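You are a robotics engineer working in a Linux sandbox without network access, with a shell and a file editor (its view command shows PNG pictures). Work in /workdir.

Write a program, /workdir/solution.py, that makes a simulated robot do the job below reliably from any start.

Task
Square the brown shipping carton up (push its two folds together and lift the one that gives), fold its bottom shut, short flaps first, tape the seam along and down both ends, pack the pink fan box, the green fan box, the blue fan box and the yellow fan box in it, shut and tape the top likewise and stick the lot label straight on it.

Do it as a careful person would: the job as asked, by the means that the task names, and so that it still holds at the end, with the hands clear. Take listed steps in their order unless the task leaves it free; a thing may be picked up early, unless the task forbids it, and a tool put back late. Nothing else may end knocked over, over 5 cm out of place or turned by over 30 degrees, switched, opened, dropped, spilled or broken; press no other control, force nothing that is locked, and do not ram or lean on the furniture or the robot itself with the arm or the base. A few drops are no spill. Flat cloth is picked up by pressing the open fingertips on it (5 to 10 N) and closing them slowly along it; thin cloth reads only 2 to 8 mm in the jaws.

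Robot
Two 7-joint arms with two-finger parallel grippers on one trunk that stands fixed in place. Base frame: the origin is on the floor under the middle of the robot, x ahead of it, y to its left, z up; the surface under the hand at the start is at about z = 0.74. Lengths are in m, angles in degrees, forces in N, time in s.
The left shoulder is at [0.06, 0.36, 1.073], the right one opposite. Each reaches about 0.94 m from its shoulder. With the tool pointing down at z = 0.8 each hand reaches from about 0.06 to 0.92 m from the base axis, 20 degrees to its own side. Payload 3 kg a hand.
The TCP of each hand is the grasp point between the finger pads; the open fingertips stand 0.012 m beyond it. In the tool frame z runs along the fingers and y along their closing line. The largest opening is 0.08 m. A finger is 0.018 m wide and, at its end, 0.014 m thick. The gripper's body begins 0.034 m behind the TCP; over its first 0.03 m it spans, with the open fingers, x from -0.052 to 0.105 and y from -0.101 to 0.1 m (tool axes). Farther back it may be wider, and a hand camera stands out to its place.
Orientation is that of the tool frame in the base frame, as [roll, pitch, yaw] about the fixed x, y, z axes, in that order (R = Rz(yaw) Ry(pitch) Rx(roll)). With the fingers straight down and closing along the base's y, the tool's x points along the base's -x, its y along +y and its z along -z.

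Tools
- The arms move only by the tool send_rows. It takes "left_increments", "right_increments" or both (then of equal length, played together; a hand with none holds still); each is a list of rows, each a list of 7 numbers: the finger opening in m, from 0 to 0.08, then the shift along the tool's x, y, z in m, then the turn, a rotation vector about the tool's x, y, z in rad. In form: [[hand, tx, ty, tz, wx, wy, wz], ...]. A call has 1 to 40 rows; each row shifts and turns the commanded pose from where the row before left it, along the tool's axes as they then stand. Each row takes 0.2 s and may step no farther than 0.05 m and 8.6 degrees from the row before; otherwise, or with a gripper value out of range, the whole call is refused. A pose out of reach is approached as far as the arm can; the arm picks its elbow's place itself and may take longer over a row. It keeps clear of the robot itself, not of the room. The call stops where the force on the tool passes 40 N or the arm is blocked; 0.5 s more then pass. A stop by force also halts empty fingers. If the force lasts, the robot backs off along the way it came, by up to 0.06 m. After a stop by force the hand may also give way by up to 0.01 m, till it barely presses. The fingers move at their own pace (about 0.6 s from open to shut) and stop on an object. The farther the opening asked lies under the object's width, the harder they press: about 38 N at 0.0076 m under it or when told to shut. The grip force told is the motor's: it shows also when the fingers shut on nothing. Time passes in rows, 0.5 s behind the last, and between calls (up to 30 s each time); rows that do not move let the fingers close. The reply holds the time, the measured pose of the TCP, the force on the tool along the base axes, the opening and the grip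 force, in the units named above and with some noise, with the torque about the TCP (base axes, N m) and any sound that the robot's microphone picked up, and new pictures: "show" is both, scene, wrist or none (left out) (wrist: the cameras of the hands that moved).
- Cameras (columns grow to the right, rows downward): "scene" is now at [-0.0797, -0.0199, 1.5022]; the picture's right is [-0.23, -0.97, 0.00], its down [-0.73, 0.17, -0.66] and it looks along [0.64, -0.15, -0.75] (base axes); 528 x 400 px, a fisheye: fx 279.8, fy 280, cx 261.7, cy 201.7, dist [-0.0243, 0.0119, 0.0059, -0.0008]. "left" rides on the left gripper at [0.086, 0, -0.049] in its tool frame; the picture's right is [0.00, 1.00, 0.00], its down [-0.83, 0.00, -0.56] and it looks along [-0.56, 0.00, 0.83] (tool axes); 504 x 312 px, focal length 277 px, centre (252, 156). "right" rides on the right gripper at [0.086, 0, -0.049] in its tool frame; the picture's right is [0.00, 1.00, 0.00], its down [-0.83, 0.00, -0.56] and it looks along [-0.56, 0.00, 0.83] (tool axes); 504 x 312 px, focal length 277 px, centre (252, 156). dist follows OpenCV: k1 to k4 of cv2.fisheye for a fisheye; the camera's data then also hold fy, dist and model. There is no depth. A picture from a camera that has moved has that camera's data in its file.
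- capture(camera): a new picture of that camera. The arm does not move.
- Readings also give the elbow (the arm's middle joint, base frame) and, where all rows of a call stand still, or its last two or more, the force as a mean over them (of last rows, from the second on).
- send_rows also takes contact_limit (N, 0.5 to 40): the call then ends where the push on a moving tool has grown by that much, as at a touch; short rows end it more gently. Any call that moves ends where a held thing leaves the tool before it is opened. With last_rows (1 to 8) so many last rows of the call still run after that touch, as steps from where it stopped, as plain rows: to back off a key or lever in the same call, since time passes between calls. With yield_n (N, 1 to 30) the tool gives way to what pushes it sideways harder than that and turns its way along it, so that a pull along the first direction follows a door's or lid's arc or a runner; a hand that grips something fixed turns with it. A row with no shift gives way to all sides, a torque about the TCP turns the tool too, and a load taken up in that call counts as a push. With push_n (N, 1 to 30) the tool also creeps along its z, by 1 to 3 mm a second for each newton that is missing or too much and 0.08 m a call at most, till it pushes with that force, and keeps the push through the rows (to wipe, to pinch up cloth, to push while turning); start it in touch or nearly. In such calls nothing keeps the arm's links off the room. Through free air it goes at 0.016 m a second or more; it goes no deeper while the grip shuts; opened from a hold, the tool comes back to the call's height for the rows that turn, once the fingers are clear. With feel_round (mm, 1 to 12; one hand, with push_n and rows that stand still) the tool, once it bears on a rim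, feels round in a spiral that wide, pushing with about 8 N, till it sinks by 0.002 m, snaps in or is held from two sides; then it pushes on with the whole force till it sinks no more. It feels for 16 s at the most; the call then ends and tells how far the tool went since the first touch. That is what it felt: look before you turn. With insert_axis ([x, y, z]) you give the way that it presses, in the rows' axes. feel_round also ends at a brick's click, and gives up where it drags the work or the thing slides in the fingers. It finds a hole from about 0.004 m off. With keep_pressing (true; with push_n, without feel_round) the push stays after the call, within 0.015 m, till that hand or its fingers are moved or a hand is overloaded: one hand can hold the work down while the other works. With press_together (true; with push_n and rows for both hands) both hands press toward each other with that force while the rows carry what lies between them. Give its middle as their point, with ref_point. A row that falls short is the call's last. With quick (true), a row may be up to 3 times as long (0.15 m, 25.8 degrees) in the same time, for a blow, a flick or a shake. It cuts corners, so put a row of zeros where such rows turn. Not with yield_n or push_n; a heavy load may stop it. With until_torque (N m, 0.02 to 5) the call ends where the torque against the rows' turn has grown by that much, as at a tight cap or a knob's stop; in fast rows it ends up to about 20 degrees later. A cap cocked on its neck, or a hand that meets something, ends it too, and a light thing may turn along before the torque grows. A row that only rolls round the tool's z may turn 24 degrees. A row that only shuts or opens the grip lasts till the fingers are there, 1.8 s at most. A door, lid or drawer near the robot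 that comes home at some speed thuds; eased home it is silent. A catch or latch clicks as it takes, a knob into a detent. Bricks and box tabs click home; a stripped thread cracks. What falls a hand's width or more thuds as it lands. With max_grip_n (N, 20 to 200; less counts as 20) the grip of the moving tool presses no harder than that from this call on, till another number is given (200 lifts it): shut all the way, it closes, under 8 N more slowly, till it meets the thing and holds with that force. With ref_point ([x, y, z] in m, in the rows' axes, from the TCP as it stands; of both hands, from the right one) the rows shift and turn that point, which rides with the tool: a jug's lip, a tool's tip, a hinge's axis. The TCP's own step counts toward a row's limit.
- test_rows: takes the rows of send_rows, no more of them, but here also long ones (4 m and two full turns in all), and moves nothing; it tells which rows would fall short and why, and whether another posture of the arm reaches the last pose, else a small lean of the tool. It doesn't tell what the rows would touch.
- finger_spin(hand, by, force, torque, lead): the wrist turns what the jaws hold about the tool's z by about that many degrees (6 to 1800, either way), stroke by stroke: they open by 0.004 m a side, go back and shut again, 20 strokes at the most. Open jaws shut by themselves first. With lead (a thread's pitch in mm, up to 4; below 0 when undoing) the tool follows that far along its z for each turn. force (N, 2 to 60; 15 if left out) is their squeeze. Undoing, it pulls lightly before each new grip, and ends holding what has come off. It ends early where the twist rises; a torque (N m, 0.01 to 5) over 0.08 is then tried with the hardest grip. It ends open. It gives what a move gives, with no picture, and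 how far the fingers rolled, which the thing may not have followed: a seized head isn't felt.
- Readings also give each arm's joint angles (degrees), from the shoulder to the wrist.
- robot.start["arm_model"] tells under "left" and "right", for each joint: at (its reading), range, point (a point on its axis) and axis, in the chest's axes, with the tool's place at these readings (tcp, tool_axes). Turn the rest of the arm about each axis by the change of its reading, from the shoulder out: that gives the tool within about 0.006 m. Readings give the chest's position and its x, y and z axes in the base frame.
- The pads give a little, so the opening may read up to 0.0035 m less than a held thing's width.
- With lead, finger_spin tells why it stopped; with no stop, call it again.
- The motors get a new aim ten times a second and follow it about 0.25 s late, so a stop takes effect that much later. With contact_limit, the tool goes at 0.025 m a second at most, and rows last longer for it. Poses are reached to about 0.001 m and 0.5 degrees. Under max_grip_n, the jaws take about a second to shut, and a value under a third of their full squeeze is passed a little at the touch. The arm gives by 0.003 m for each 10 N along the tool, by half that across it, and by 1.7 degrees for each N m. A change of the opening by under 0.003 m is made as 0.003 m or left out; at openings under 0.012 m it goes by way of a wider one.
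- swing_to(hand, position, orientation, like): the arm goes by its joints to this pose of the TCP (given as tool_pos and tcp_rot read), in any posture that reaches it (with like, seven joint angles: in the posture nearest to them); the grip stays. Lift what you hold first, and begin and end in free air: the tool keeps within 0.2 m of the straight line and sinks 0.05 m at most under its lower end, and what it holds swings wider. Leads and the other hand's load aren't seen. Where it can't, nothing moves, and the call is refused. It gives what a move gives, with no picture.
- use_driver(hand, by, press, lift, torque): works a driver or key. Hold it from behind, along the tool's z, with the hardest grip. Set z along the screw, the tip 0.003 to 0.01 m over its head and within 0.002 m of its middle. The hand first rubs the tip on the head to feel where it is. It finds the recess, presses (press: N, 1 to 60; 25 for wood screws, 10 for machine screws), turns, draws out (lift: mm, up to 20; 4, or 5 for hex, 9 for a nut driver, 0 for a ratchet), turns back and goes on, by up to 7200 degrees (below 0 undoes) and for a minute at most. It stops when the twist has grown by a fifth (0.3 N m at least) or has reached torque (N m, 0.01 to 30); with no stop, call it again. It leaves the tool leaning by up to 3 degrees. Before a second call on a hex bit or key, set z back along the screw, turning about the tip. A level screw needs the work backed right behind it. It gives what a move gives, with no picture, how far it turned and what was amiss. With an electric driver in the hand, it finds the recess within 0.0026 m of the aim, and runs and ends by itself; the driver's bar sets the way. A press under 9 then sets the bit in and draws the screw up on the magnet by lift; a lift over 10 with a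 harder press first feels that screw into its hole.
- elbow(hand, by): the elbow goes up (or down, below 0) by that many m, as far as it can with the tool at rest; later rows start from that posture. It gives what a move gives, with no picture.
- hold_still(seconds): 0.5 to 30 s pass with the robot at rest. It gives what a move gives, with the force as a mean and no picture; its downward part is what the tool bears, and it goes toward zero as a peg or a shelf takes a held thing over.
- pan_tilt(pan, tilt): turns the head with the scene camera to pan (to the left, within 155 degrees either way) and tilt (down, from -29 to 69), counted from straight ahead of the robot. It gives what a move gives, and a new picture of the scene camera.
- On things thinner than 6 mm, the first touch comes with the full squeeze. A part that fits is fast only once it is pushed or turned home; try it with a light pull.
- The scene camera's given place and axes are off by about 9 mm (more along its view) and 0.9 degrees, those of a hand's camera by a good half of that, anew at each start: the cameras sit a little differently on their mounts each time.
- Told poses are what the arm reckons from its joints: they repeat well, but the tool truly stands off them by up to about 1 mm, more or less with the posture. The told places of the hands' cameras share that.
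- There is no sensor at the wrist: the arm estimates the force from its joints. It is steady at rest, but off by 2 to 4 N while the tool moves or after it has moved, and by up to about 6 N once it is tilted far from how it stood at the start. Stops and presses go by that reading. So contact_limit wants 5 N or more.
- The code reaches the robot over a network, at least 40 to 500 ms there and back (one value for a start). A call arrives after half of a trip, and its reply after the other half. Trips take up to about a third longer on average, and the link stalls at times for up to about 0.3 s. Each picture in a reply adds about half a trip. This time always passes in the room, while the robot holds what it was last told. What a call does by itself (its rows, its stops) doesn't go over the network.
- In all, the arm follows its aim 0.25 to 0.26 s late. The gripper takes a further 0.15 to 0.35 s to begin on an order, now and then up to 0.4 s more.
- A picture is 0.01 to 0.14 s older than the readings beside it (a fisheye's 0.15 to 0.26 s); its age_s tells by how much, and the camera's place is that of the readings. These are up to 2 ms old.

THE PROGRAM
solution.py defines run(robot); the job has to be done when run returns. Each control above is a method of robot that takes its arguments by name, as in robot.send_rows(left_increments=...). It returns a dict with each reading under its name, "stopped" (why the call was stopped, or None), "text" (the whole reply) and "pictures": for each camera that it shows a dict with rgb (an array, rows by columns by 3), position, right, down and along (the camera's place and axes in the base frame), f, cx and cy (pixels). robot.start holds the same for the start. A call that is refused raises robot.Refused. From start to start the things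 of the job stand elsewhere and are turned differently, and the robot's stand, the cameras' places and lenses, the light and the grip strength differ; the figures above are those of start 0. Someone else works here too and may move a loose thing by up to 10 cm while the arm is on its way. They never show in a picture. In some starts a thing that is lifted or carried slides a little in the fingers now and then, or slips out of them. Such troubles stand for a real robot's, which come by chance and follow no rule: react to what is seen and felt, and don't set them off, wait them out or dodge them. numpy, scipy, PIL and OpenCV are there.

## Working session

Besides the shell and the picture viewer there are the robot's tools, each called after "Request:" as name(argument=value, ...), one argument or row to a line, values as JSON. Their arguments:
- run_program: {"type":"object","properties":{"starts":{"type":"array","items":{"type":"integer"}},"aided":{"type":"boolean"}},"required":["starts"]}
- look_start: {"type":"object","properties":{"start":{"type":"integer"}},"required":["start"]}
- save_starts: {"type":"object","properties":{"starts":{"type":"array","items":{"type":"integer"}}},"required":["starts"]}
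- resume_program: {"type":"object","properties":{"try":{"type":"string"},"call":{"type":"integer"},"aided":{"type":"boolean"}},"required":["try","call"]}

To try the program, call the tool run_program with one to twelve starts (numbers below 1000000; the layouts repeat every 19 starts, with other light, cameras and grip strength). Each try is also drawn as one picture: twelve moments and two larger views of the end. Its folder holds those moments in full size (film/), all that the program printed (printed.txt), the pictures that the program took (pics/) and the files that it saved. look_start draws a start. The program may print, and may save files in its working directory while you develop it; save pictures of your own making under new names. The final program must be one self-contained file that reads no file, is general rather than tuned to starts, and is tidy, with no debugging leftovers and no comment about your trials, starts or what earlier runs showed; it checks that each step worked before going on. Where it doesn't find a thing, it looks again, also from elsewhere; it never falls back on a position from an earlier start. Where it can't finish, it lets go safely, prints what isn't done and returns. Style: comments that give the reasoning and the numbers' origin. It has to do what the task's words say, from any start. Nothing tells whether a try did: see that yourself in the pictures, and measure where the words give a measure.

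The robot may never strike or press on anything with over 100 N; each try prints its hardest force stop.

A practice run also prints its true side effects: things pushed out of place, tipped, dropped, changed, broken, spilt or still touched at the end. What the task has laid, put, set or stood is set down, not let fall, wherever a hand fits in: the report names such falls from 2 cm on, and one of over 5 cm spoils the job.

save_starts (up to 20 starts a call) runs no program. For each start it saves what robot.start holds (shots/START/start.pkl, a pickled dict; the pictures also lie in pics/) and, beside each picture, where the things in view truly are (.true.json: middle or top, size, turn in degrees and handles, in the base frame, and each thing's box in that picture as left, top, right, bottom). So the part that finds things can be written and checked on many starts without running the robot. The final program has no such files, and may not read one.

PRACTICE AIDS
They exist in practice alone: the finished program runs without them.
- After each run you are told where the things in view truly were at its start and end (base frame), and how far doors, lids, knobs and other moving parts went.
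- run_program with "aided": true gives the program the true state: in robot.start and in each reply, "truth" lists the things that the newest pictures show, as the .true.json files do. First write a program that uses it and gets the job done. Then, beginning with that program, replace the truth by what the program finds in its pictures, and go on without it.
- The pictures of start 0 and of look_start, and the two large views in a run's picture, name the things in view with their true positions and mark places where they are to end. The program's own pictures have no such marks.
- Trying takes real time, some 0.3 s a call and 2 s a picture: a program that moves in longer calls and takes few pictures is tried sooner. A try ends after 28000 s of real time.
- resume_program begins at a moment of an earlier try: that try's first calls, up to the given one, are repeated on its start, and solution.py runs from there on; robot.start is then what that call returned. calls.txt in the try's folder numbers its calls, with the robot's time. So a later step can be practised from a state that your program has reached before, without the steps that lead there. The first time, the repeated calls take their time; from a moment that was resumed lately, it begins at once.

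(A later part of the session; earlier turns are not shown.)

```bash
cd /workdir; cat src/a_base.py src/c_rig.py
```

```text
"""Make up a flat shipping carton, pack four fan boxes in it, tape it shut and label it.

Words used throughout: a `spot` is (x, y, heading in degrees) of a thing on the table. For the carton,
e is the direction of its seam (towards the robot's left end), f points across it away from the robot.
Lengths are in m, angles in degrees, forces in N.
"""
import contextlib
import itertools
import math
import re
from functools import partial
from typing import NamedTuple

import cv2
import numpy as np
from scipy.optimize import least_squares
from scipy.spatial.transform import Rotation

X, Y, Z = np.eye(3)
TABLE = 0.74
HANDS = ("left", "right")
SIDE = {"left": 1, "right": -1}


class Trouble(Exception):
    """A step did not come out as it should."""


# ---------------------------------------------------------------- geometry

def sind(angle):
    return math.sin(math.radians(angle))


def cosd(angle):
    return math.cos(math.radians(angle))


def wrap(angle, period=360):
    return (angle + period / 2) % period - period / 2


def unit(v):
    return v / np.linalg.norm(v)


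def heading(angle):
    return np.array([cosd(angle), sind(angle), 0.0])


def bearing(v):
    return math.degrees(math.atan2(v[1], v[0]))


def rot(axis, angle):
    return cv2.Rodrigues(axis * math.radians(angle))[0]


def frame(z, x):
    """Tool orientation with the fingers along z and the camera on the side of x."""
    x = unit(x - z * (x @ z))
    return np.column_stack([x, np.cross(z, x), z])


def leaning(direction, lean):
    """Straight down, but leaning by an angle towards a level direction."""
    return direction * sind(lean) - Z * cosd(lean)


def down(yaw, lean=0):
    """Fingers down, leaning towards a heading; the hand's camera looks ahead along that heading."""
    return frame(leaning(heading(yaw), lean), -heading(yaw))


def axes(spot, height=0.0):
    """A spot's point at a height, and its directions e and f."""
    return np.array([spot[0], spot[1], height]), heading(spot[2]), heading(spot[2] - 90)


def place(points, spot):
    """Points of a thing's own frame (x along its heading) in the base frame."""
    return np.asarray(points) @ rot(Z, spot[2]).T + [spot[0], spot[1], 0]


def shifted(spot, along, left=0.0, turn=0.0):
    """A spot moved along its heading and to its left, and turned."""
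    return np.array([*place([along, left, 0], spot)[:2], spot[2] + turn])


def grid(spot, along, across, height):
    """Points at all pairs of distances along a spot's heading and to its left."""
    u, v = np.meshgrid(along, across, indexing="ij")
    return place(np.stack([u, v, np.full(u.shape, height)], -1), spot)


def cuboid(low, high):
    """The six faces of a box between two corners, as quads."""
    corners = np.array(list(itertools.product(*zip(low, high))))
    return corners[[[0, 1, 3, 2], [4, 5, 7, 6], [0, 1, 5, 4], [2, 3, 7, 6], [0, 2, 6, 4], [1, 3, 7, 5]]]


def drum(x, y, radius, low, high):
    """An upright cylinder, as quads."""
    rim = [(x + radius * cosd(a), y + radius * sind(a)) for a in range(0, 361, 15)]
    sides = [[(*p, low), (*q, low), (*q, high), (*p, high)] for p, q in zip(rim, rim[1:])]
    caps = [[(x, y, z)] + [(*p, z) for p in rim[i:i + 3]] for i in range(0, 24, 2) for z in (low, high)]
    return np.array(sides + caps)


# ---------------------------------------------------------------- the arms' kinematics
# Link lengths as read from robot.start["arm_model"]. The left arm's readings mirror the right arm's.

SHOULDER = {hand: np.array([0.06, 0.36 * SIDE[hand], 1.073]) for hand in HANDS}
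UPPER_ARM, ELBOW_OFFSET, FOREARM, WRIST_OFFSET, TOOL_LENGTH = 0.316, 0.0825, 0.384, 0.088, 0.207
# The elbow's lower limit is raised to 40: the arm is straight at about 27 and has no reserve left there.
LIMITS = np.array([[-164, 164], [-99, 99], [-164, 164], [40, 174], [-164, 164], [-33, 179], [-209, 119]])


def arm_spheres(hand, joints):
    """Spheres (x, y, z, radius) that fill an arm down to its hand."""
    R, frames = np.eye(3), []
    for i, angle in enumerate(joints):
        R = R @ (rot(Y, angle) if i % 2 else rot(Z, -SIDE[hand] * angle))
        frames.append(R)
    shoulder = SHOULDER[hand]
    elbow = shoulder + frames[2] @ [ELBOW_OFFSET, 0, UPPER_ARM]
    wrist = elbow + frames[3] @ [-ELBOW_OFFSET, 0, FOREARM]
    tcp = wrist + frames[5] @ [-WRIST_OFFSET, 0, TOOL_LENGTH]
    spheres = [(shoulder - Z * d, 0.083) for d in (0, 0.08, 0.16, 0.24, 0.32)]
    spheres += [(shoulder + frames[2][:, 2] * d, 0.073) for d in (0.08, 0.16, 0.24)] + [(elbow, 0.088)]
    spheres += [(wrist - frames[3][:, 2] * d, 0.068) for d in (0.36, 0.29, 0.22, 0.15, 0.08, 0)]
    spheres += [(wrist + frames[4] @ [0, 0.07, -d], 0.048) for d in (0, 0.07, 0.14)]
    spheres += [(tcp - R[:, 2] * d, 0.05) for d in (0.26, 0.21, 0.16, 0.11)]
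    return np.array([(*centre, radius) for centre, radius in spheres])


def hand_spheres(position, R, opening):
    """Spheres (x, y, z, radius) that fill a hand: its body, the block and the camera on it, and the fingers."""
    spheres = [(x, y, z, 0.018) for x in (-0.014, 0.014) for y in np.linspace(-0.084, 0.084, 7) for z in (-0.052, -0.082)]
    spheres += [(-0.034, y, -0.062, 0.019) for y in (-0.015, 0.015)] + [(0.048, 0, -0.066, 0.018), (0.084, 0, -0.052, 0.026)]
    spheres += [(0, side * (opening / 2 + radius), z, radius) for side in (1, -1)
                for z, radius in ((0.004, 0.008), (-0.008, 0.009), (-0.023, 0.012))]
    spheres = np.array(spheres)
    return np.column_stack([position + spheres[:, :3] @ R.T, spheres[:, 3]])


def postures(hand, position, R):
    """All joint angles that give a tool pose, the best first, each with its least distance from a limit.

    The last joint is swept through its range; the other six then follow in closed form.
    """
    def dot(a, b):
        return (a * b).sum(-1, keepdims=True)

    sign = -SIDE[hand]
    l1, l2 = math.hypot(UPPER_ARM, ELBOW_OFFSET), math.hypot(FOREARM, ELBOW_OFFSET)
    bend1, bend2 = math.atan2(ELBOW_OFFSET, UPPER_ARM), math.atan2(ELBOW_OFFSET, FOREARM)
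    j7 = np.radians(np.tile(np.arange(-207, 119, 3.0), 2))[:, None]
    branch = np.repeat([1, -1], len(j7) // 2)[:, None]
    x6 = np.cos(j7) * R[:, 0] - sign * np.sin(j7) * R[:, 1]
    y6 = np.cross(R[:, 2], x6)
    reach = position - TOOL_LENGTH * R[:, 2] + WRIST_OFFSET * x6 - SHOULDER[hand]
    length = np.sqrt(dot(reach, reach))
    reach = reach / length
    with np.errstate(invalid="ignore", divide="ignore"):
        j4 = np.pi - np.arccos((l1 ** 2 + l2 ** 2 - length ** 2) / (2 * l1 * l2)) + bend1 + bend2
        slope = np.arccos((l2 ** 2 + length ** 2 - l1 ** 2) / (2 * l2 * length)) + bend2
        across = y6 - reach * dot(y6, reach)
        size = np.sqrt(dot(across, across))
        share = dot(reach, y6) / np.tan(slope) / size
        to_elbow = (share * across + branch * np.sqrt(1 - share ** 2) * np.cross(reach, across)) / size
    z4, y4 = np.cos(slope) * reach - np.sin(slope) * to_elbow, np.cross(to_elbow, reach)
    x4 = np.cross(y4, z4)
    z3 = np.cos(j4) * z4 - np.sin(j4) * x4
    j1, j2 = np.arctan2(z3[:, 1:2], z3[:, :1]), np.arccos(np.clip(z3[:, 2:], -1, 1))
    j3 = np.arctan2(y4[:, 2:], -np.cross(y4, z3)[:, 2:])
    j5, j6 = np.arctan2(-dot(y6, x4), dot(y6, y4)), np.arctan2(-dot(z4, x6), dot(z4, R[:, 2]))
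    back = np.pi * (abs(j3) > np.pi / 2)
    q = np.degrees(np.hstack([sign * wrap(j1 + back, 2 * np.pi), np.cos(back) * j2, sign * wrap(j3 + back, 2 * np.pi),
                              j4, sign * j5, j6, j7]))
    margin = np.minimum(q - LIMITS[:, 0], LIMITS[:, 1] - q).min(1)
    swivel = np.degrees(np.arcsin(np.minimum(abs(y4[:, 2]), 1)))
    good = np.flatnonzero((margin > 0) & (to_elbow[:, 2] > 0) & (swivel < 55))
    # An upright elbow keeps the arms apart and off the work; nearness to a limit weighs three times as much.
    order = good[np.argsort(swivel[good] + 3 * np.maximum(0, 30 - margin[good]))]
    return list(zip(q[order], margin[order]))


def posture(hand, position, R):
    return next(iter(postures(hand, position, R)), (None, -1))


# ---------------------------------------------------------------- moving the robot

class Pose(NamedTuple):
    """A hand's place, orientation and opening; an opening of None stays as it is."""
    position: np.ndarray
    R: np.ndarray
    opening: float = None

    def moved(self, shift):
        return self._replace(position=self.position + shift)

    def raised(self, z):
        return self.moved(Z * (z - self.position[2]))

    def opened(self, opening):
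        return self._replace(opening=opening)


def tip_at(point, R, opening, x=0.0, y=0.0):
    """The pose that puts a point (x, y) of the plane of the fingertips at `point`."""
    return Pose(point - R @ [x, y, 0.012], R, opening)


def increment(start, goal):
    """The row that leads from one pose to another."""
    spin = Rotation.from_matrix(start.R.T @ goal.R).as_rotvec()
    opening = start.opening if goal.opening is None else goal.opening
    return [float(value) for value in (opening, *((goal.position - start.position) @ start.R), *spin)]


def between(start, goal, share):
    opening, *row = increment(start, goal)
    shift, spin = np.reshape(row, (2, 3)) * share
    return Pose(start.position + start.R @ shift, start.R @ cv2.Rodrigues(spin)[0], opening)


# Among the things a hand sinks by no more than this a row: with the stop's delay, a blow then stays under 85 N.
SINK = 0.011


class Touched(Trouble):
    """A move with a contact limit has met something."""


class Dropped(Trouble):
    """What a hand held has left it."""


class FellShort(Trouble):
    """An arm has come to the end of its reach or of a joint."""


class Refused(Trouble):
    """The robot has not taken a call."""


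class Rig:
    """The robot's calls, in terms of poses in the base frame."""

    def __init__(self, robot):
        self.robot, self.readings = robot, dict(robot.start)
        self.aim = {hand: self.pose(hand) for hand in HANDS}
        self.cameras = {name: Camera(name) for name in ("scene", *HANDS)}

    def call(self, control, **arguments):
        try:
            reply = getattr(self.robot, control)(**arguments)
        except self.robot.Refused as refusal:
            raise Refused(f"the robot refused a call ({refusal})") from None
        self.readings.update(reply, heard=reply.get("heard") or "")
        return reply

    def pose(self, hand):
        R = Rotation.from_euler("xyz", self.readings[hand + "_tcp_rot"], degrees=True).as_matrix()
        return Pose(np.array(self.readings[hand + "_tool_pos"]), R, min(0.08, max(0.0, self.opening(hand))))

    def opening(self, hand):
        return self.readings[hand + "_opening"]

    def joints(self, hand):
        return np.array(self.readings[hand + "_joint angles"])

    def force(self, hand):
        return np.array(self.readings[hand + "_contact_force"])

    def wait(self, seconds):
        self.call("hold_still", seconds=seconds)

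    def move(self, left=None, right=None, step=0.04, turn=7.5, loose=False, **options):
        """Straight moves through poses, both hands' in step, by at most `step` m and `turn` degrees a row.

        Any stop is trouble, except with `loose` that something has left the jaws.
        """
        paths = {hand: [path] if isinstance(path, Pose) else list(path)
                 for hand, path in zip(HANDS, (left, right)) if path is not None}
        poses = {hand: [self.aim[hand]] for hand in paths}
        for i in range(max(map(len, paths.values()))):
            legs = {hand: (poses[hand][-1], path[min(i, len(path) - 1)]) for hand, path in paths.items()}
            sizes = [np.linalg.norm(np.reshape(increment(*leg)[1:], (2, 3)), axis=1) for leg in legs.values()]
            sinking = [start.position[2] - goal.position[2] for start, goal in legs.values() if goal.position[2] < 1.05]
            count = max(1, math.ceil(max(*np.max(sizes, 0) / [step, math.radians(turn)], max(sinking, default=0) / SINK) - 1e-6))
            for hand, leg in legs.items():
                poses[hand] += [between(*leg, (k + 1) / count) for k in range(count)]
        while len(poses[hand]) > 1:
            rows = {hand + "_increments": [increment(*pair) for pair in zip(way, way[1:41])] for hand, way in poses.items()}
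            reply = self.call("send_rows", **rows, **options)
            stop = reply["stopped"] or next((key for key in reply if "out of reach" in key), None)
            row = re.search(r"row (\d+)", stop or "")
            poses = {hand: way[min(int(row[1]) if row else 40, len(way) - 1):] for hand, way in poses.items()}
            for hand, way in poses.items():
                self.aim[hand] = self.pose(hand).opened(way[0].opening) if stop else way[0]
            if stop and loose and "left the tool" in stop:
                return self.move(**poses, step=step, turn=turn, loose=loose, **options)
            if stop:
                kinds = {"as much as was asked": Touched, "left the tool": Dropped, "out of reach": FellShort}
                raise next((kinds[words] for words in kinds if words in stop), Trouble)(f"a move ended early ({stop})")

    def grip(self, hand, opening, force=200):
        """Opens or shuts the fingers, with at most this force, and gives the opening they come to."""
        self.move(**{hand: [self.aim[hand].opened(opening)] * 6}, max_grip_n=force, loose=True)
        return self.opening(hand)

    def swing(self, hand, pose, like):
        """Goes through free air to a pose, in the posture nearest to some joint angles. The opening stays."""
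        def go(position, R, joints):
            angles = Rotation.from_matrix(R).as_euler("xyz", degrees=True)
            try:
                reply = self.call("swing_to", hand=hand, position=position.tolist(), orientation=angles.tolist(), like=joints.tolist())
            except Refused:
                return False
            self.aim[hand] = self.pose(hand).opened(self.aim[hand].opening)
            if reply["stopped"]:
                raise Trouble(f"the {hand} arm was stopped: {reply['stopped']}")
            return True

        if go(pose.position, pose.R, like):
            return
        # A wide change of the wrist strays too far from the straight line: stop half way, fingers down.
        ends = np.array([self.pose(hand).position, pose.position])
        middle = np.append(ends.mean(0)[:2], ends[:, 2].max() + 0.03)
        stops = [(down(yaw), joints) for yaw in range(0, 360, 15) for joints, _ in postures(hand, middle, down(yaw))[:1]]
        stops.sort(key=lambda stop: abs(stop[1] - (like + self.joints(hand)) / 2).sum())
        if not any(go(middle, *stop) and go(pose.position, pose.R, like) for stop in stops[:3]):
            raise Trouble(f"the {hand} arm finds no way to {pose.position.round(2)}")

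    def picture(self, name):
        data = self.call("capture", camera=name)["pictures"][name]
        robot = [arm_spheres(hand, self.joints(hand)) for hand in HANDS] + [hand_spheres(*self.pose(hand)) for hand in HANDS]
        return Picture(self.cameras[name], data, np.concatenate(robot))
```

```bash
cd /workdir; cat src/d_things.py src/e_poses.py
```

```text
# ---------------------------------------------------------------- the things' shapes (measured sizes)

TABLE_WIDTH = 1.24
HALF_LENGTH, HALF_WIDTH = 0.1238, 0.0885  # of the made-up carton, outside
HALF_WALL, FLAP, BOARD = 0.0505, 0.0865, 0.0035
FLAT_HALF_LENGTH, FLAT_HALF_WIDTH = 0.206, 0.1365
CREASE = 0.035  # the upper layer's middle crease lies this far from the flat carton's middle, towards e
BOX_HALF = np.array([0.065, 0.0225, 0.019])
BOX_COLOURS = ("pink", "green", "blue", "yellow")
LABEL_HALF, LABEL_Z = np.array([0.057, 0.038]), 0.815

FLAT_CARTON = np.concatenate([
    cuboid((-FLAT_HALF_LENGTH, -HALF_WALL, TABLE), (FLAT_HALF_LENGTH, HALF_WALL, TABLE + 0.009)),
    cuboid((-CREASE, -FLAT_HALF_WIDTH, TABLE), (0.202, FLAT_HALF_WIDTH, TABLE + BOARD)),
    cuboid((-0.202, -0.1335, TABLE + 0.004), (0.202, 0.1335, TABLE + 0.009)),
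    cuboid((-0.202, -FLAT_HALF_WIDTH, TABLE + 0.0095), (CREASE, FLAT_HALF_WIDTH, TABLE + 0.013))])
FAN_BOX = cuboid(-BOX_HALF, BOX_HALF) + Z * (TABLE + BOX_HALF[2])
# The label's heading runs from its loose end to the back of the feeder.
LABEL = cuboid((*-LABEL_HALF, LABEL_Z), (*LABEL_HALF, LABEL_Z))[4:5]
FEEDER = cuboid((-0.028, -0.06, TABLE), (0.085, 0.06, LABEL_Z))
# The leaflet's board leans back from its foot.
LEAFLET = np.array([[(0, -0.21, TABLE), (0, 0.21, TABLE), (0.13, 0.21, 1.005), (0.13, -0.21, 1.005)]])
# The gun (handle, roll and tape) lies on its side, heading from handle to nose; its frame's origin is GUN_Z high.
ROLL = np.array([0.036, 0.0105, 0])
GUN = np.concatenate([cuboid((-0.152, -0.0258, -0.015), (-0.0265, -0.0062, 0.015)), drum(*ROLL[:2], 0.054, -0.024, 0.024),
                      [[(0.084, 0.035, -0.024), (0.084, 0.035, 0.024), (0.131, -0.056, 0.024), (0.131, -0.056, -0.024)]]])
GUN_Z = 0.769


def lying(colour, quads, spot=(0, 0, 0)):
    return Thing(colour, lambda values: place(quads, values), spot)


def carried(colour, quads, pose, holding, values, spread):
    """A thing in a hand; `holding(values)` gives the hand's pose in the thing's own frame."""
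    def shape(values):
        hand = holding(values)
        return (quads - hand.position) @ hand.R @ pose.R.T + pose.position

    return Thing(colour, shape, values, spread)


class Stance(NamedTuple):
    """How the made-up carton stands: on a long wall or not, the height of its middle, and if the lower end is shut."""
    on_wall: bool
    height: float
    shut: bool


TUBE, BOTTOM_UP = Stance(True, 0.8285, False), Stance(False, 0.8765, False)
ON_SIDE, UPRIGHT = Stance(True, 0.8285, True), Stance(False, 0.792, True)


def carton_quads(stance, values):
    """Values: the spot, the walls' skew, and how far the upper flaps are folded in (left, near, right, far).

    On a long wall, the upper flaps point at the robot and a positive skew leans the top to the right.
    """
    skew, flaps, half = values[3], values[4:], Z * HALF_WALL
    corners = np.array([(u * HALF_LENGTH + v * HALF_WIDTH * sind(skew), v * HALF_WIDTH * cosd(skew), 0)
                        for u, v in ((1, -1), (1, 1), (-1, 1), (-1, -1))])
    quads = []
    for i, (a, b, angle) in enumerate(zip(corners, np.roll(corners, -1, 0), flaps)):
        quads.append([a - half, b - half, b + half, a + half])
        along = unit(b - a)
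        for up, fold in ((Z, angle), (-Z, 90 * stance.shut)):
            hinge = up * (HALF_WALL + BOARD / 2 * sind(fold) - (0 if i % 2 else BOARD))
            p, q = a + hinge + along * BOARD, b + hinge - along * BOARD
            tip = FLAP * (up * cosd(fold) + np.array([-along[1], along[0], 0]) * sind(fold))
            quads.append([p, q, q + tip, p + tip])
    if stance.on_wall:
        return place(np.array(quads) @ rot(X, 90), values) + Z * (TABLE + HALF_WIDTH * cosd(skew))
    return place(quads, values) + Z * stance.height


def made_up(stance, spot, flaps=(0, 0, 0, 0), skew=0):
    return Thing("card", lambda values: carton_quads(stance, values), (*spot, skew, *flaps), (0.05, 0.05, 20, 5, 8, 8, 8, 8))


# ---------------------------------------------------------------- finding them on the table

def find_table(picture):
    """The table's near left corner and its heading away from the robot.

    In front, the grey top ends in a dark band; on the left it ends where anything else begins.
    """
    top, dark = picture.mask("table") * picture.clear, (picture.bright < 0.5 * picture.grey_level) * picture.clear
    offsets = np.arange(0.15, 0.7, 0.002)

    def front(angle):
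        points = grid((0, 0, angle), offsets, np.arange(-0.7, 0.3, 0.01), TABLE)
        both = picture.sample(top, points)[6:] * picture.sample(dark, points)[:-6]
        return np.convolve(both.sum(1), np.ones(5) / 5, "same")

    scores = {angle: front(angle) for angle in np.arange(-15, 15.1, 0.5)}
    angle = max(scores, key=lambda a: scores[a].max())
    if scores[angle].max() < 20:
        raise Trouble("the table's edge was not found")
    near = offsets[scores[angle].argmax() + 3]
    share = picture.sample(top, grid((0, 0, angle), near + np.arange(0.03, 0.4, 0.01), offsets, TABLE)).mean(0)
    left = offsets[np.cumsum(share - 0.3).argmax()]
    return np.array([*place([near, left, 0], (0, 0, angle))[:2], angle])


def find(thing, picture, table, area, height, headings, depth=0.6):
    """Searches the table for a thing, starting at each patch of its colour that has about its `area` (m^2)."""
    cell = 0.004
    along, across = np.arange(0, depth, cell), np.arange(-TABLE_WIDTH, -0.005, cell)
    top = grid(table, along, across, TABLE)
    on_table = np.zeros_like(picture.clear)
    cv2.fillPoly(on_table, [np.int32(picture.project(np.concatenate([top[0], top[:, -1], top[-1, ::-1], top[::-1, 0]])))], 1)
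    points = grid(table, along, across, height)
    patches = np.uint8(picture.sample(picture.mask(thing.colour) * picture.clear * on_table, points) > 0.5)
    patches = cv2.morphologyEx(patches, cv2.MORPH_CLOSE, np.ones((3, 3), np.uint8))
    count, labels, stats, _ = cv2.connectedComponentsWithStats(patches)
    middles = [points[labels == i].mean(0)[:2] for i in range(1, count) if stats[i, cv2.CC_STAT_AREA] * cell ** 2 > 0.2 * area]
    if not middles:
        raise Trouble(f"nothing {thing.colour} was found on the table")
    search(thing, [picture], [(*middle, angle) for middle in middles for angle in headings], within=on_table)
    return thing


def find_box(colour, picture, table):
    return find(lying(colour, FAN_BOX), picture, table, 0.008, 0.77, range(0, 180, 20))


def find_gun(picture, table):
    """The roll alone does not tell the heading, so the search starts all round it."""
    gun = find(lying("gun", GUN + Z * GUN_Z), picture, table, 0.012, GUN_Z, range(0, 360, 30))
    roll = place(ROLL, gun.spot)
    search(gun, [picture], [(*(roll - rot(Z, a) @ ROLL)[:2], a) for a in range(0, 360, 6)], steps=(0.01, 0.01, 4))
    gun.values[2] = wrap(gun.values[2])
    return gun


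def find_label(picture, table):
    """The white label is told from other white things by the dark feeder that it lies on."""
    inner = np.array([*place([0.05, -0.03, 0], table)[:2], table[2]])
    feeder = find(lying("dark", FEEDER), picture, inner, 0.012, 0.79, range(0, 360, 30), depth=0.5)
    label = lying("white", LABEL)
    middle = place([0.03, 0, 0], feeder.spot)
    near = np.zeros_like(picture.clear)
    cv2.fillConvexPoly(near, np.int32(picture.project(middle + Z * LABEL_Z + [heading(a) * 0.11 for a in range(0, 360, 20)])), 1)
    guesses = [(middle[0] + dx, middle[1], angle) for dx in (-0.03, 0) for angle in range(-90, 90, 12)]
    search(label, [picture], guesses, steps=(0.01, 0.01, 8), within=near)
    label.values[2] = wrap(label.values[2], 180)  # a feeder offers the loose end to the worker
    return label


def find_leaflet(picture, table):
    leaflet = lying("white", LEAFLET)
    board = cv2.morphologyEx(np.uint8(picture.mask("white")), cv2.MORPH_CLOSE, np.ones((11, 11), np.uint8))
    guesses = grid(table, np.arange(0.3, 0.6, 0.05), np.arange(-1.1, -0.1, 0.06), 0).reshape(-1, 3) + [0, 0, table[2]]
    search(leaflet, [picture], guesses, steps=(0.02, 0.02, 4), mask=board)
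    return leaflet


def find_flat_carton(picture, table):
    return find(lying("card", FLAT_CARTON), picture, table, 0.11, 0.75, range(0, 180, 15), depth=0.45)


def crease_side(spot, pictures):
    """+1 if the dark crease on top of the flat carton lies on the side of its heading, else -1."""
    contrast = {1: 0.0, -1: 0.0}
    for picture, side in itertools.product(pictures, contrast):
        points = grid(spot, side * CREASE + np.arange(-0.014, 0.0141, 0.001), np.arange(-0.12, 0.12, 0.005), 0.753)
        seen = picture.sample(picture.clear * picture.mask("card"), points[[0, -1]]).min(0) > 0.9
        if seen.sum() > 10:
            profile = picture.sample(picture.bright, points)[:, seen].mean(1)
            contrast[side] += 1 - profile.min() / np.median(profile)
    return max(contrast, key=contrast.get)


def bare_parts(spot, top, leg, pictures):
    """Which of the seam and the ends, down to `leg`, lack tape. Its colour is 1.9 times as saturated as the card's.

    A highlight can bleach it in one picture, so each place counts with the picture that shows it best.
    """
    middle, e, f = axes(spot, top)
    places = [("seam", middle + e * along, Z) for along in np.linspace(-0.11, 0.11, 12)]
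    places += [(f"{hand} end", middle + side * e * HALF_LENGTH - Z * depth, side * e)
               for hand, side in SIDE.items() for depth in np.arange(0.013, leg, 0.019)]

    def taped(point, normal, picture):
        points = point + f * np.array([[-0.008], [0.008], [-0.055], [0.055]])
        if unit(picture.data["position"] - point) @ normal < 0.2 or picture.sample(picture.clear, points).min() < 1:
            return False
        saturation = picture.sample(abs(picture.chroma) / (picture.bright + 1), points)
        return saturation[:2].min() > 1.3 * saturation[2:].mean()

    return {part for part, *where in places if not any(taped(*where, picture) for picture in pictures)}


# ---------------------------------------------------------------- the hands' poses for each piece of work
# In these, `side` is +1 for the left hand or end and -1 for the right one. A finger's edge is 0.009 from its middle.

EDGE = 0.009
CLEAR_Z = 1.1  # hands swing about above the leaflet and the carton's tallest stance, both about 1.01
PARK = {"left": Pose(np.array([0.40, 0.40, 1.14]), down(-50)), "right": Pose(np.array([0.36, -0.58, 1.16]), down(40))}


def gaze(target, yaw, distance, lean=0):
    """Turns the hand's camera, which looks 34 degrees off the fingers, on a point."""
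    R = down(yaw, lean)
    return Pose(target - distance * leaning(heading(yaw), 34 + lean) - R @ [0.086, 0, -0.049], R, 0.08)


def watching(side, spot, height=0.87):
    """Sees the carton, top and end wall, from beyond one end, and leaves the head its view."""
    return gaze(np.append(spot[:2], height), spot[2] + 90 + 90 * side, 0.42, 8)


def dragging(hand, point):
    """Shut fingers on a point, leaning away from the shoulder for more reach."""
    away = heading(bearing(point - SHOULDER[hand]))
    return tip_at(point, frame(leaning(away, 20), away), 0.0, -EDGE)


def at_fold(side, spot, along, height, lean, flank):
    """A point of the fingers' flank (x, z in the tool's frame) at a fold of the carton; the hand leans to the left."""
    middle, e, f = axes(spot, height)
    R = frame(leaning(-e, lean), side * e)
    return Pose(middle + e * along - f * 0.015 - R @ [flank[0], 0, flank[1]], R, 0.04)


END_WALL, RAISED = 0.17, 72  # up to this angle of the end walls the left fingertips have room at the lower fold


def lower_wall(angle):
    """How far along the flat carton's e the lower wall's middle lies once the end walls stand at an angle."""
    return 0.0815 - END_WALL * (1 - cosd(min(angle, RAISED)))


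def leaning_over(spot, angle, radius=0.1695):
    """The right hand on the tube's upper right edge, with the end walls at an angle; `spot` is the flat carton's.

    The fingers just touch at a radius of 0.1745 round the lower right edge; less presses the tube onto the table.
    """
    along = lower_wall(RAISED) - 0.12 - radius * cosd(angle - 4)
    return at_fold(-1, spot, along, TABLE + BOARD + radius * sind(angle - 4), 30, (0, 0))


def raising(side, spot, angle, squeeze, up=0.0):
    """The right fold goes straight up while the left hand follows the other; beyond RAISED it goes over to the left.

    From 40 degrees on the hands lean: the left one stays clear of its wall, the right one comes to rest on its edge.
    Past 81 degrees the left hand backs off, but still keeps the tube from sliding away.
    """
    lean = min(30, max(0, angle - 40))
    if side > 0:
        along = lower_wall(angle) + 0.1225 + 0.0014 * max(0, angle - 81)
        # Leaning fingertips that rub on the table dig in, so they rise by 0.002 once the wall gives them a hold.
        height = np.interp(angle, (20, 40), (0.7415, 0.7435)) + 2 * EDGE * sind(0.8 * lean)
        pose = at_fold(1, spot, along, height, 0.8 * lean, (-EDGE, 0.012))
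    elif angle <= RAISED:
        pose = at_fold(-1, spot, -0.2055, max(0.7535, 0.7475 + END_WALL * sind(angle)), lean, (-EDGE, 0))
    else:
        pose = leaning_over(spot, angle, np.interp(angle, (82, 102), (0.179, 0.1695)))  # pressed sooner, the fold jams
    return pose.moved(Z * up - side * squeeze * heading(spot[2]))


def at_end(side, point, azimuth, roll, half, tilt=6):
    """Fingertips against an end wall, `half` from the middle. Rolling from -90 to 0 turns the near side up.

    The left hand lags by 15 degrees, which lifts the far end of its body over the label feeder.
    """
    e = heading(azimuth)
    up = rot(e, roll - 15 * (side > 0)) @ Z
    tilt *= cosd(roll)
    R = frame(-side * e * cosd(tilt) - up * sind(tilt), up)
    return tip_at(point + side * e * half + up * EDGE, R, 0.02, EDGE)


class Turn(NamedTuple):
    """A quarter turn: the grip (towards the robot, up) from the carton's middle, and how far beyond the work spot it lands."""
    before: Stance
    after: Stance
    grip: tuple
    beyond: float
    tilt: float  # the hands rise to this as they set the carton down, to keep the wrists off the table's things


TURNS = (Turn(TUBE, BOTTOM_UP, (0.02, 0.061), 0, 6), Turn(BOTTOM_UP, ON_SIDE, (0.02, 0.0235), 0.043, 6),
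         Turn(ON_SIDE, UPRIGHT, (0.028, 0.058), 0, 25))
TURN_Z = 1.02  # the carton's far corner swings 0.22 under the grip


def landing(turn, work):
    return np.append(work[:2] + axes(work)[2][:2] * turn.beyond, work[2])


def turn_grips(turn, start, goal):
    near, up = turn.grip
    return (axes(start, turn.before.height + up)[0] - axes(start)[2] * near,
            axes(goal, turn.after.height + near + 0.0005)[0] + axes(goal)[2] * up)


# Heights of the short flaps' hinges, of the long flaps' hinges and of the shut flaps' face.
LEVELS = {BOTTOM_UP: (0.923, 0.927, 0.929), UPRIGHT: (0.841, 0.843, 0.845)}
HINGE_ALONG, HINGE_ACROSS = 0.122, 0.087


def inside(spot, z, along, across=0.027, roll=0, opening=None):
    """Fingers down, closing along the seam. At 0.027 across, camera and body just fit between the long flaps."""
    middle, e, f = axes(spot, z)
    return Pose(middle + e * along + f * across, frame(leaning(e, roll), -f), opening)


def on_short_flap(side, spot, inward, height):
    """The back of the inner finger, 0.054 from the TCP, inside and above a short bottom flap's hinge."""
    return inside(spot, LEVELS[BOTTOM_UP][0] + height + 0.012, side * (HINGE_ALONG - inward + 0.054), opening=0.08)


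def at_corner(side, spot, inward, height, across, roll, opening=0.08, far=False):
    """From beyond an end, one finger on the short top flap (the near one, or the far one's pad), one by the far flap."""
    middle, e, f = axes(spot, LEVELS[UPRIGHT][0] + height)
    up = rot(e, roll) @ Z
    R = frame(-side * e * cosd(20) - up * sind(20), up)
    finger = (opening / 2 if far else -opening / 2 - 0.014) * np.sign(R[:, 1] @ f)
    return tip_at(middle + side * e * (HINGE_ALONG - inward) + f * across, R, opening, -EDGE, finger)


def on_long_flap(side, spot, stance, angle, radius=0.062, off=0.0):
    """Fingertips on a long flap that stands at an angle: the left hand has the near one, the right hand the far one.

    Each hand keeps to its own side, for the arms to pass, and they lean apart as their fingertips come together.
    """
    middle, e, f = axes(spot, LEVELS[stance][1])
    inward = side * f
    normal = Z * sind(angle) - inward * cosd(angle)
    tip = middle + side * e * 0.025 - inward * HINGE_ACROSS + (inward * sind(angle) + Z * cosd(angle)) * radius
    R = rot(normal, 15 * cosd(angle)) @ frame(leaning(inward, min(25, 5 + angle / 3)), -inward)
    return tip_at(tip + normal * (0.002 + off), R, 0.06, -EDGE if angle < 65 else EDGE)


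def holding(spot, stance, height, along, yaw=60):
    """The left hand astride the seam, a finger on each long flap, leaning out of the gun's way."""
    middle, e, _ = axes(spot, LEVELS[stance][2] + height)
    away = -heading(spot[2] + yaw)
    return tip_at(middle + e * along, frame(leaning(away, 40), away), 0.08, -EDGE)


def standing_by(spot, stance):
    """Where the left hand waits while the gun passes."""
    return holding(spot, stance, 0.06, 0.05, 50).moved(-0.16 * axes(spot)[2])


# The jaws hold the gun's handle; a `hold` is the gun's pitch in them and the TCP's x and z in the gun's frame.
NOMINAL_HOLD = (85, -0.1255, 0)  # the handle's tail then just swings past the palm
NOSE, ROLLER, ROLLER_RADIUS = np.array([0.1535, -0.017, -0.029]), np.array([0.1415, -0.0505, 0]), 0.012
# The tape sticks under 4 N, but the handle pries the jaws open at 0.032 N m per N of grip. Going up an end, the gun's
# weight helps, the more the farther it leans over the carton; going down, it would hinder. So each end gets a strip that
# starts low on it. CLIMB has the roller's depths, each with the lean at which the gun's side plate just clears the edge.
CLIMB = (0.05, 11), (0.047, 14), (0.04, 16.5), (0.03, 21), (0.022, 25.5)
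STEEP = -70  # the gun's pitch at the corner
ON_SEAM = ROLLER_RADIUS - 0.004  # the flaps give by about this much


def gun_holding(hold):
    return Pose(np.array([hold[1], -0.017, hold[2]]), rot(Y, -hold[0]) @ down(0), 0.0)


def pivoting(spot, hold, pitch):
    """The hand on the handle while the gun, nose on the table, is pitched up and turns in the loose jaws.

    Part of the turn comes from leaning the hand, which saves reach; but the more the gun then leans, the more it droops.
    """
    def hand(pitch, share):
        lean, lever = max(0, pitch - 15) * share, gun_holding(hold).position - NOSE
        return Pose(place(rot(Y, pitch - lean) @ lever + NOSE + Z * GUN_Z, spot), down(spot[2], lean), 0.0)

    shares = np.arange(0.2, 0.55, 0.05)
    return hand(pitch, next((s for s in shares if posture("right", *hand(hold[0], s).moved(Z * 0.06)[:2])[1] >= 4), shares[-1]))


def rolling(spot, stance, hold, along, height, pitch, normal=0, push=0):
    """The gun's roller at a place beside the carton, pressing with `push` on a face whose normal is given as an angle
    (0 left end, 90 top, 180 right end). The gun's nose points along e at a pitch of 0 and down at -90.
    """
    middle, e, f = axes(spot, LEVELS[stance][2] + height)
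    roller, outward = middle + e * along, e * cosd(normal) + Z * sind(normal)
    gun, hand = rot(f, pitch) @ np.column_stack([e, Z, f]), gun_holding(hold)
    position = roller + gun @ (hand.position - ROLLER)
    # Measured give in m per N: the arm's, and mainly the wrist's, across the long lever of the gun.
    soft = np.cross(f, unit(roller - position))
    give = 0.0004 * Z * outward[2] + 0.0003 * outward + 0.0029 * soft * (soft @ outward)
    return Pose(position - push * give, gun @ hand.R, 0.0)


def gun_approach(spot, stance, hold):
    """From the right, over the raised flaps, to beside the left end. It starts nearer the robot, to stay in reach."""
    way = ((-0.27, 0.04, -55, 0.1), (-0.15, 0.08, -55, 0.06), (0, 0.08, -55, 0), (0.17, 0.075, -60, 0), (0.19, 0, -70, 0),
           (0.18, -0.03, -80, 0))
    return [rolling(spot, stance, hold, *key).moved(-nearer * axes(spot)[2]) for *key, nearer in way]


def gun_turning(spot, stance, hold):
    """The gun hangs beyond the right end and turns half round, the way that the wrist's last joint allows."""
    return [rolling(shifted(spot, -0.2, 0, turn), stance, hold, 0, 0.06, -85) for turn in (0, 90, 180)]


def on_end(spot, stance, hold, depth, lean, push=8):
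    """The roller on the end at the spot's head. Each N of push leans the gun by 0.69 degrees more than the hand."""
    return rolling(spot, stance, hold, HALF_LENGTH + ROLLER_RADIUS, -depth, lean - 90 - 0.69 * push, 0, push)


def up_the_end(spot, stance, hold):
    """The roller's way up that end and on to the seam. The card's edge is soft, so it cuts the corner."""
    gun = partial(rolling, spot, stance, hold)
    corner = [gun(HALF_LENGTH - 0.008 * sind(a) + ROLLER_RADIUS * cosd(a), ON_SEAM * sind(a) - 0.006 * cosd(a), STEEP, a, 8 - a / 40)
              for a in range(0, 91, 10)]
    return [*[on_end(spot, stance, hold, *key) for key in CLIMB], *corner, gun(0.085, ON_SEAM, STEEP, 90, 5.8)]


# The held gun is shown to the left camera above the work, where both arms reach well. The camera looks along the
# side plate, which then hides nothing.
SHOWING = {"left": gaze(np.array([0.36, -0.31, 1.19]), -105, 0.3, 21),
           "right": rolling((0.36, -0.2, 90), BOTTOM_UP, NOMINAL_HOLD, -0.06, 0.11, -55)}

# A `grip` on a fan box: camera at its tail (0) or head (180), TCP beyond its middle, lean, TCP's height.
PACKING_GRIPS = [(flip, 0.018, 0, 0.771) for flip in (0, 180)]
OTHER_GRIPS = [(flip, offset, lean, z) for lean in (0, 12, -12, 24, -24) for z in (0.771, 0.776)
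               for offset in (0.016, -0.016, 0.034, -0.034) for flip in (0, 180)]


def on_box(spot, grip):
    flip, offset, lean, z = grip
    return Pose(np.append(spot[:2], z) + heading(spot[2] + flip) * offset, down(spot[2] + flip, lean), 0.066)


def box_holding(values):
    """The hand in a box's frame: the TCP beyond its middle, the TCP's height, and how far the box has tilted."""
    return on_box((0, 0, 0), (0, values[0], values[2], values[1]))


def with_label(tip, direction, slope, opening):
    """Fingers along a direction and sloping down, one above and one below the label; the camera is on their right."""
    return tip_at(tip, frame(leaning(direction, 90 - slope), np.cross(direction, Z)), opening)


def peeling(label, pulled, opening=0.0):
    """Pinches the label 0.015 in from its loose end and peels it at 50 degrees; `pulled` is below 0 on the way in."""
    middle, u, _ = axes(label, LABEL_Z + 0.006)
    way = u if pulled < 0 else u * (1 - cosd(50)) + Z * sind(50)
    return with_label(middle - u * (LABEL_HALF[0] - 0.015) + way * pulled, u, 36 + min(6, max(0, pulled * 400)), opening)


LABEL_ACROSS = 0.043  # the middle of the far top flap, where the leaflet shows the label


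def laying(spot, along, height, opening=0.0):
    middle, e, f = axes(spot, LEVELS[UPRIGHT][2] + height)
    return with_label(middle + f * LABEL_ACROSS + e * along, -e, 55, opening)


def dabbing(spot, along, height):
    middle, e, f = axes(spot, LEVELS[UPRIGHT][2] + height)
    return tip_at(middle + f * LABEL_ACROSS + e * along, frame(leaning(e, 25), -e), 0.03, EDGE)
```

```bash
cd /workdir; cat src/f_plan.py
```

```text
# ---------------------------------------------------------------- planning where to work
# A `block` (spot, low corner, high corner) is something to keep clear of. A trial gives a score: 1 or more is at ease,
# 0 or less is impossible.

ROOM, MARGIN = 0.012, 8  # distance from things and from a joint's limit that count as at ease


def feeder_blocks(label):
    return [(label, (-0.028, -0.062, TABLE), (0.087, 0.062, LABEL_Z)), (label, (*-LABEL_HALF, 0.808), (*LABEL_HALF, LABEL_Z))]


def leaflet_blocks(leaflet):
    return [(leaflet, (0.026 * i, -0.21, TABLE), (0.2, 0.21, TABLE + 0.053 * (i + 1))) for i in range(5)]


def gun_blocks(gun):
    return [(gun, (-0.153, -0.028, TABLE), (0, -0.004, 0.785)), (gun, (-0.02, -0.045, TABLE), (0.092, 0.066, 0.798)),
            (gun, (0.06, -0.064, TABLE), (0.156, 0.02, 0.798))]


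def box_block(box):
    return box, (*-BOX_HALF[:2], TABLE), (*BOX_HALF[:2], TABLE + 2 * BOX_HALF[2])


def carton_block(spot, stance, top=None):
    if stance is None:
        return spot, (-FLAT_HALF_LENGTH, -FLAT_HALF_WIDTH, TABLE), (FLAT_HALF_LENGTH, FLAT_HALF_WIDTH, TABLE + 0.013)
    half_width = HALF_WALL + FLAP if stance.on_wall else HALF_WIDTH
    top = top or stance.height + (HALF_WIDTH if stance.on_wall else HALF_WALL + FLAP)
    return spot, (-HALF_LENGTH, -half_width, TABLE), (HALF_LENGTH, half_width, top)


def gap(spheres, blocks):
    least = 1.0
    for spot, low, high in blocks:
        local = (spheres[:, :3] - [spot[0], spot[1], 0]) @ rot(Z, spot[2])
        beyond = np.maximum(low - local, local - high)
        least = min(least, (np.linalg.norm(np.maximum(beyond, 0), axis=1) + np.minimum(beyond.max(1), 0) - spheres[:, 3]).min())
    return least


def rims(quads):
    """Points along the edges of quads, as spheres without size."""
    points = quads[:, :, None] + (np.roll(quads, -1, 1) - quads)[:, :, None] * np.arange(8)[:, None] / 8
    return np.pad(points.reshape(-1, 3), ((0, 0), (0, 1)))


def filled(use):
    """The spheres that a use of space fills, and the ease of reaching it. A use is (hand, pose) or spheres."""
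    if isinstance(use, np.ndarray):
        return use, 1
    hand, pose = use
    joints, margin = posture(hand, pose.position, pose.R)
    spheres = hand_spheres(pose.position, pose.R, 0.08 if pose.opening is None else pose.opening)
    return spheres if joints is None else np.concatenate([spheres, arm_spheres(hand, joints)]), margin / MARGIN


def trials(uses, blocks, room=ROOM):
    for use in uses:
        spheres, ease = filled(use)
        yield min(ease, gap(spheres, blocks) / room)


class NoRoom(Trouble):
    """No candidate passes its trials."""


def best_of(candidates, tried, what, least=0.0):
    """The first candidate that is at ease in all its trials, or else the one whose worst trial is best."""
    best, best_score = None, least
    for candidate in candidates:
        score = 1
        for trial in tried(candidate):
            score = min(score, trial)
            if score <= best_score:
                break
        else:
            best, best_score = candidate, score
            if score == 1:
                break
    if best is None:
        raise NoRoom(f"there is no room for {what}")
    return best


def depth_on(table, point):
    """How far a point lies inside the table's front and left edges."""
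    ahead, left, _ = (np.append(point[:2], 0) - axes(table)[0]) @ rot(Z, table[2])
    return min(ahead, -left)


def turn_uses(turn, start, goal, tilt):
    first, last = turn_grips(turn, start, goal)
    for hand, side in SIDE.items():
        for half in (0.118, 0.145):
            yield hand, at_end(side, last, goal[2], 0, half, tilt)
            yield hand, at_end(side, first, start[2], -90, half)
        yield hand, at_end(side, np.append(last[:2], CLEAR_Z), goal[2], 0, 0.19)
        yield hand, at_end(side, np.append(first[:2], CLEAR_Z), start[2], -90, 0.19)
    for stance, spot in ((turn.before, start), (turn.after, goal)):
        yield rims(made_up(stance, spot).quads())


def work_uses(work):
    """The outermost poses of all that is done at the work spot, but for the label."""
    for side in (-1, 1):
        yield "left", inside(work, 0.783, side * 0.027, roll=side * 13, opening=0.066)
        yield "left", inside(work, 0.88, side * 0.014, roll=side * 13, opening=0.066)
    yield "left", inside(work, 1.0, 0)
    for turn, following in zip(TURNS[::-1], TURNS[-2::-1]):
        yield from turn_uses(turn, landing(following, work), landing(turn, work), turn.tilt)
    for hand, side in SIDE.items():
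        yield hand, at_corner(side, work, 0.024, -0.008, 0.023, -43, 0.02)
        yield hand, at_corner(side, work, 0.024, 0.004, 0.045, -7, 0.064, True)
        yield hand, at_corner(side, work, -0.015, 0.05, 0.023, -25)
        yield hand, on_short_flap(side, work, -0.02, 0.17)
        for stance in LEVELS:
            yield hand, on_long_flap(side, work, stance, 0, off=0.02).moved(Z * 0.1)
            yield hand, on_long_flap(side, work, stance, 84, 0.047)
    for stance in LEVELS:
        for pose in (holding(work, stance, -0.014, -0.075), holding(work, stance, -0.014, 0.06), standing_by(work, stance)):
            yield "left", pose
        for pose in gun_approach(work, stance, NOMINAL_HOLD) + gun_turning(work, stance, NOMINAL_HOLD):
            yield "right", pose
        yield "right", rolling(work, stance, NOMINAL_HOLD, -0.114, ON_SEAM, -55)
        for spot, key in itertools.product((work, shifted(work, 0, 0, 180)), (CLIMB[0], CLIMB[-1])):
            yield "right", on_end(spot, stance, NOMINAL_HOLD, *key)


def nose_use(work):
    """The gun's nose and roll where the top strips begin."""
    middle, e, _ = axes(work, LEVELS[UPRIGHT][2] - CLIMB[0][0])
    return np.array([(*(middle + side * e * out + Z * up), radius) for side in (1, -1)
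                     for out, up, radius in ((0.17, 0.02, 0.04), (0.22, 0.1, 0.056))])


def flat_rims(spot):
    return rims(place(FLAT_CARTON[[5, 17]], spot))


def squaring_uses(spot, work):
    yield flat_rims(spot)
    for (hand, side), key in itertools.product(SIDE.items(), ((RAISED, 0.002), (0, -0.008))):
        yield hand, raising(side, spot, *key)
    yield "right", leaning_over(spot, 135)
    tube = shifted(spot, lower_wall(RAISED))
    yield from turn_uses(TURNS[0], tube, work, TURNS[0].tilt)
    yield rims(made_up(TUBE, shifted(tube, 0.075), skew=-45).quads())


def spots_near(spot, table, depths, lefts, headings, per_degree):
    """Spots at some depths on the table, the nearest to a wished one first."""
    spots = [np.array([table[0] + depth - (y - table[1]) * math.tan(math.radians(table[2])), y, angle])
             for depth in depths for y in lefts for angle in headings]
    return sorted(spots, key=lambda other: np.linalg.norm((other - spot) * [1, 1, per_degree]))


def plan_work(table, label, blocks):
    """Where the carton is folded, packed and taped. Turned a little to the right, both arms reach round it best."""
    def tried(work):
        yield (depth_on(table, work) - 0.089) / 0.02
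        yield gap(nose_use(work), feeder_blocks(label)) / ROOM
        yield from trials(work_uses(work), blocks)

    spots = spots_near((0.52, -0.2, 70), table, np.arange(0.11, 0.22, 0.02), np.arange(-0.26, -0.03, 0.02), range(65, 91, 5), 0.005)
    return best_of(spots, tried, "the work")


def drag_points(start, goal, share, offset=(0, 0)):
    """Where the two hands press on a carton that is dragged, about a point off its middle; they are abreast half way."""
    spot = shifted(start + (goal - start) * share, *offset)
    across = heading(80 + (goal[2] - start[2]) * (share - 0.5)) * 0.09
    return {hand: axes(spot)[0] + side * across for hand, side in SIDE.items()}


def press_trials(start, goal, top, offset, table):
    for share in (0, 1, 0.5):
        for hand, point in drag_points(start, goal, share, offset).items():
            yield depth_on(table, point) / 0.03
            yield filled((hand, dragging(hand, point + Z * top)))[1]


def plan_press(start, goal, table):
    """The offset nearest to the flat carton's middle at which both hands reach it all the way."""
    def tried(offset):
        for point in drag_points(start, goal, 0, offset).values():
            yield ([FLAT_HALF_LENGTH, FLAT_HALF_WIDTH] - abs((point - axes(start)[0]) @ rot(Z, start[2]))[:2]).min() / 0.035
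        yield from press_trials(start, goal, TABLE, offset, table)

    offsets = itertools.product(np.arange(-5, 6) * 0.025, np.arange(-4, 5) * 0.025)
    return best_of(sorted(offsets, key=np.linalg.norm), tried, "the hands on the flat carton")


def plan_drag(start, goal, table, blocks):
    """The spots through which the flat carton is dragged: straight, or by way of one where it has room to turn."""
    leeway = min(ROOM, gap(flat_rims(start), blocks) - 0.002)

    def tried(way):
        for a, b in zip(way, way[1:]):
            for share in np.linspace(0.1, 1, 10):
                yield (gap(flat_rims(a + (b - a) * share), blocks) - leeway) / 0.002 + 1
                yield min(depth_on(table, point) for point in drag_points(a, b, share).values()) / 0.03

    turning = [shifted((*start[:2], 0), x, y, start[2]) for x in np.arange(-0.16, 0.1, 0.02) for y in np.arange(-0.1, 0.11, 0.02)]
    turning.sort(key=lambda via: np.linalg.norm((via - start)[:2]) + np.linalg.norm((via - goal)[:2]))
    return best_of([[start, goal]] + [[start, via, goal] for via in turning], tried, "dragging the carton")


def plan_squaring(flat, work, table, blocks):
    """The spot nearest to the flat carton at which it can be squared up and then taken between the hands."""
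    def tried(spot):
        yield (depth_on(table, spot) - 0.08) / 0.02
        yield from trials(squaring_uses(spot, work), blocks)

    spots = spots_near(flat, table, np.arange(0.1, 0.26, 0.02), np.arange(-0.36, 0, 0.02), range(65, 101, 5), 0.002)
    return best_of([flat, *spots] if 65 <= flat[2] <= 100 else spots, tried, "squaring the carton")


def plan_labelling(carton, label, table, blocks):
    """The spot nearest to the shut carton at which it leaves the hand room to come at the label."""
    def tried(spot):
        yield (depth_on(table, spot) - 0.085) / 0.02
        yield gap(rims(made_up(UPRIGHT, spot, (90,) * 4).quads()), blocks) / ROOM
        if spot is not carton:
            yield from press_trials(carton, spot, LEVELS[UPRIGHT][2], (0, 0), table)
        yield from trials([("left", peeling(label, pulled, 0.04)) for pulled in (-0.035, 0)], [carton_block(spot, UPRIGHT, 0.845)])
        yield from trials([("left", laying(spot, 0.042, 0.18)), ("left", laying(spot, 0.032, 0.035)),
                           ("left", laying(spot, 0.09, 0.04)), ("right", dabbing(spot, -0.052, 0))], blocks)

    spots = spots_near(carton, table, np.arange(0.105, 0.24, 0.02), np.arange(-0.44, 0.2, 0.02), [carton[2]], 0)
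    return best_of([carton, *spots], tried, "labelling the carton")


def grip_trials(box, grip, blocks):
    pose = on_box(box, grip)
    yield from trials([("left", pose), ("left", pose.raised(0.92))], blocks + [box_block(box)], 0.008)
    yield gap(rims(place(FAN_BOX, box) + Z * 0.05), blocks) / 0.002  # it may lie under the label


def plan_grip(box, grips, blocks):
    return best_of(grips, lambda grip: grip_trials(box, grip, blocks), "the fingers at a fan box", least=0.45)


def plan_slide(box, table, blocks):
    """For a box that the fingers cannot get round: a fingertip's pose on it, and a shift that brings it into the open."""
    leeway = min(0.004, gap(rims(place(FAN_BOX, box)), blocks) - 0.002)

    def tried(shift):
        for share in (1, 0.25, 0.5, 0.75):
            yield (gap(rims(place(FAN_BOX, box + shift * share)), blocks) - leeway) / 0.002 + 1
        yield min(depth_on(table, corner) for corner in place(FAN_BOX[4], box + shift)) / 0.02
        yield max(min(grip_trials(box + shift, grip, blocks)) for grip in OTHER_GRIPS[:8])

    shift = best_of([heading(a) * way for way in (0.03, 0.05, 0.07, 0.1) for a in range(0, 360, 20)], tried, "sliding a fan box")
    poses = [tip_at(np.append(box[:2], 0.775), down(yaw, lean), 0.0) for lean in (0, 15) for yaw in range(0, 360, 30)]
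    return best_of(poses, lambda pose: trials([("left", pose), ("left", pose.moved(shift))], blocks, 0.008), "a finger on a fan box"), shift


def plan_box_place(box, grip, taken, table, blocks):
    """A place for a box that is clear of the spheres `taken` and where it can be picked up for packing."""
    def tried(spot):
        yield min(depth_on(table, corner) for corner in place(FAN_BOX[4], spot)) / 0.02
        yield gap(taken, [box_block(spot)]) / 0.03
        yield gap(rims(place(FAN_BOX, spot)), blocks) / 0.045
        yield from grip_trials(spot, grip, blocks)
        yield from grip_trials(spot, PACKING_GRIPS[grip[0] // 180], blocks)

    spots = [np.array([x, y, angle + grip[0]]) for x in np.arange(0.36, 0.82, 0.03) for y in np.arange(-0.1, 0.5, 0.03)
             for angle in (0, 90, -90, 180)]
    spots.sort(key=lambda spot: np.linalg.norm((spot - box)[:2]) + 0.0005 * abs(wrap(spot[2] - box[2])))
    return best_of(spots, tried, "a box")
```

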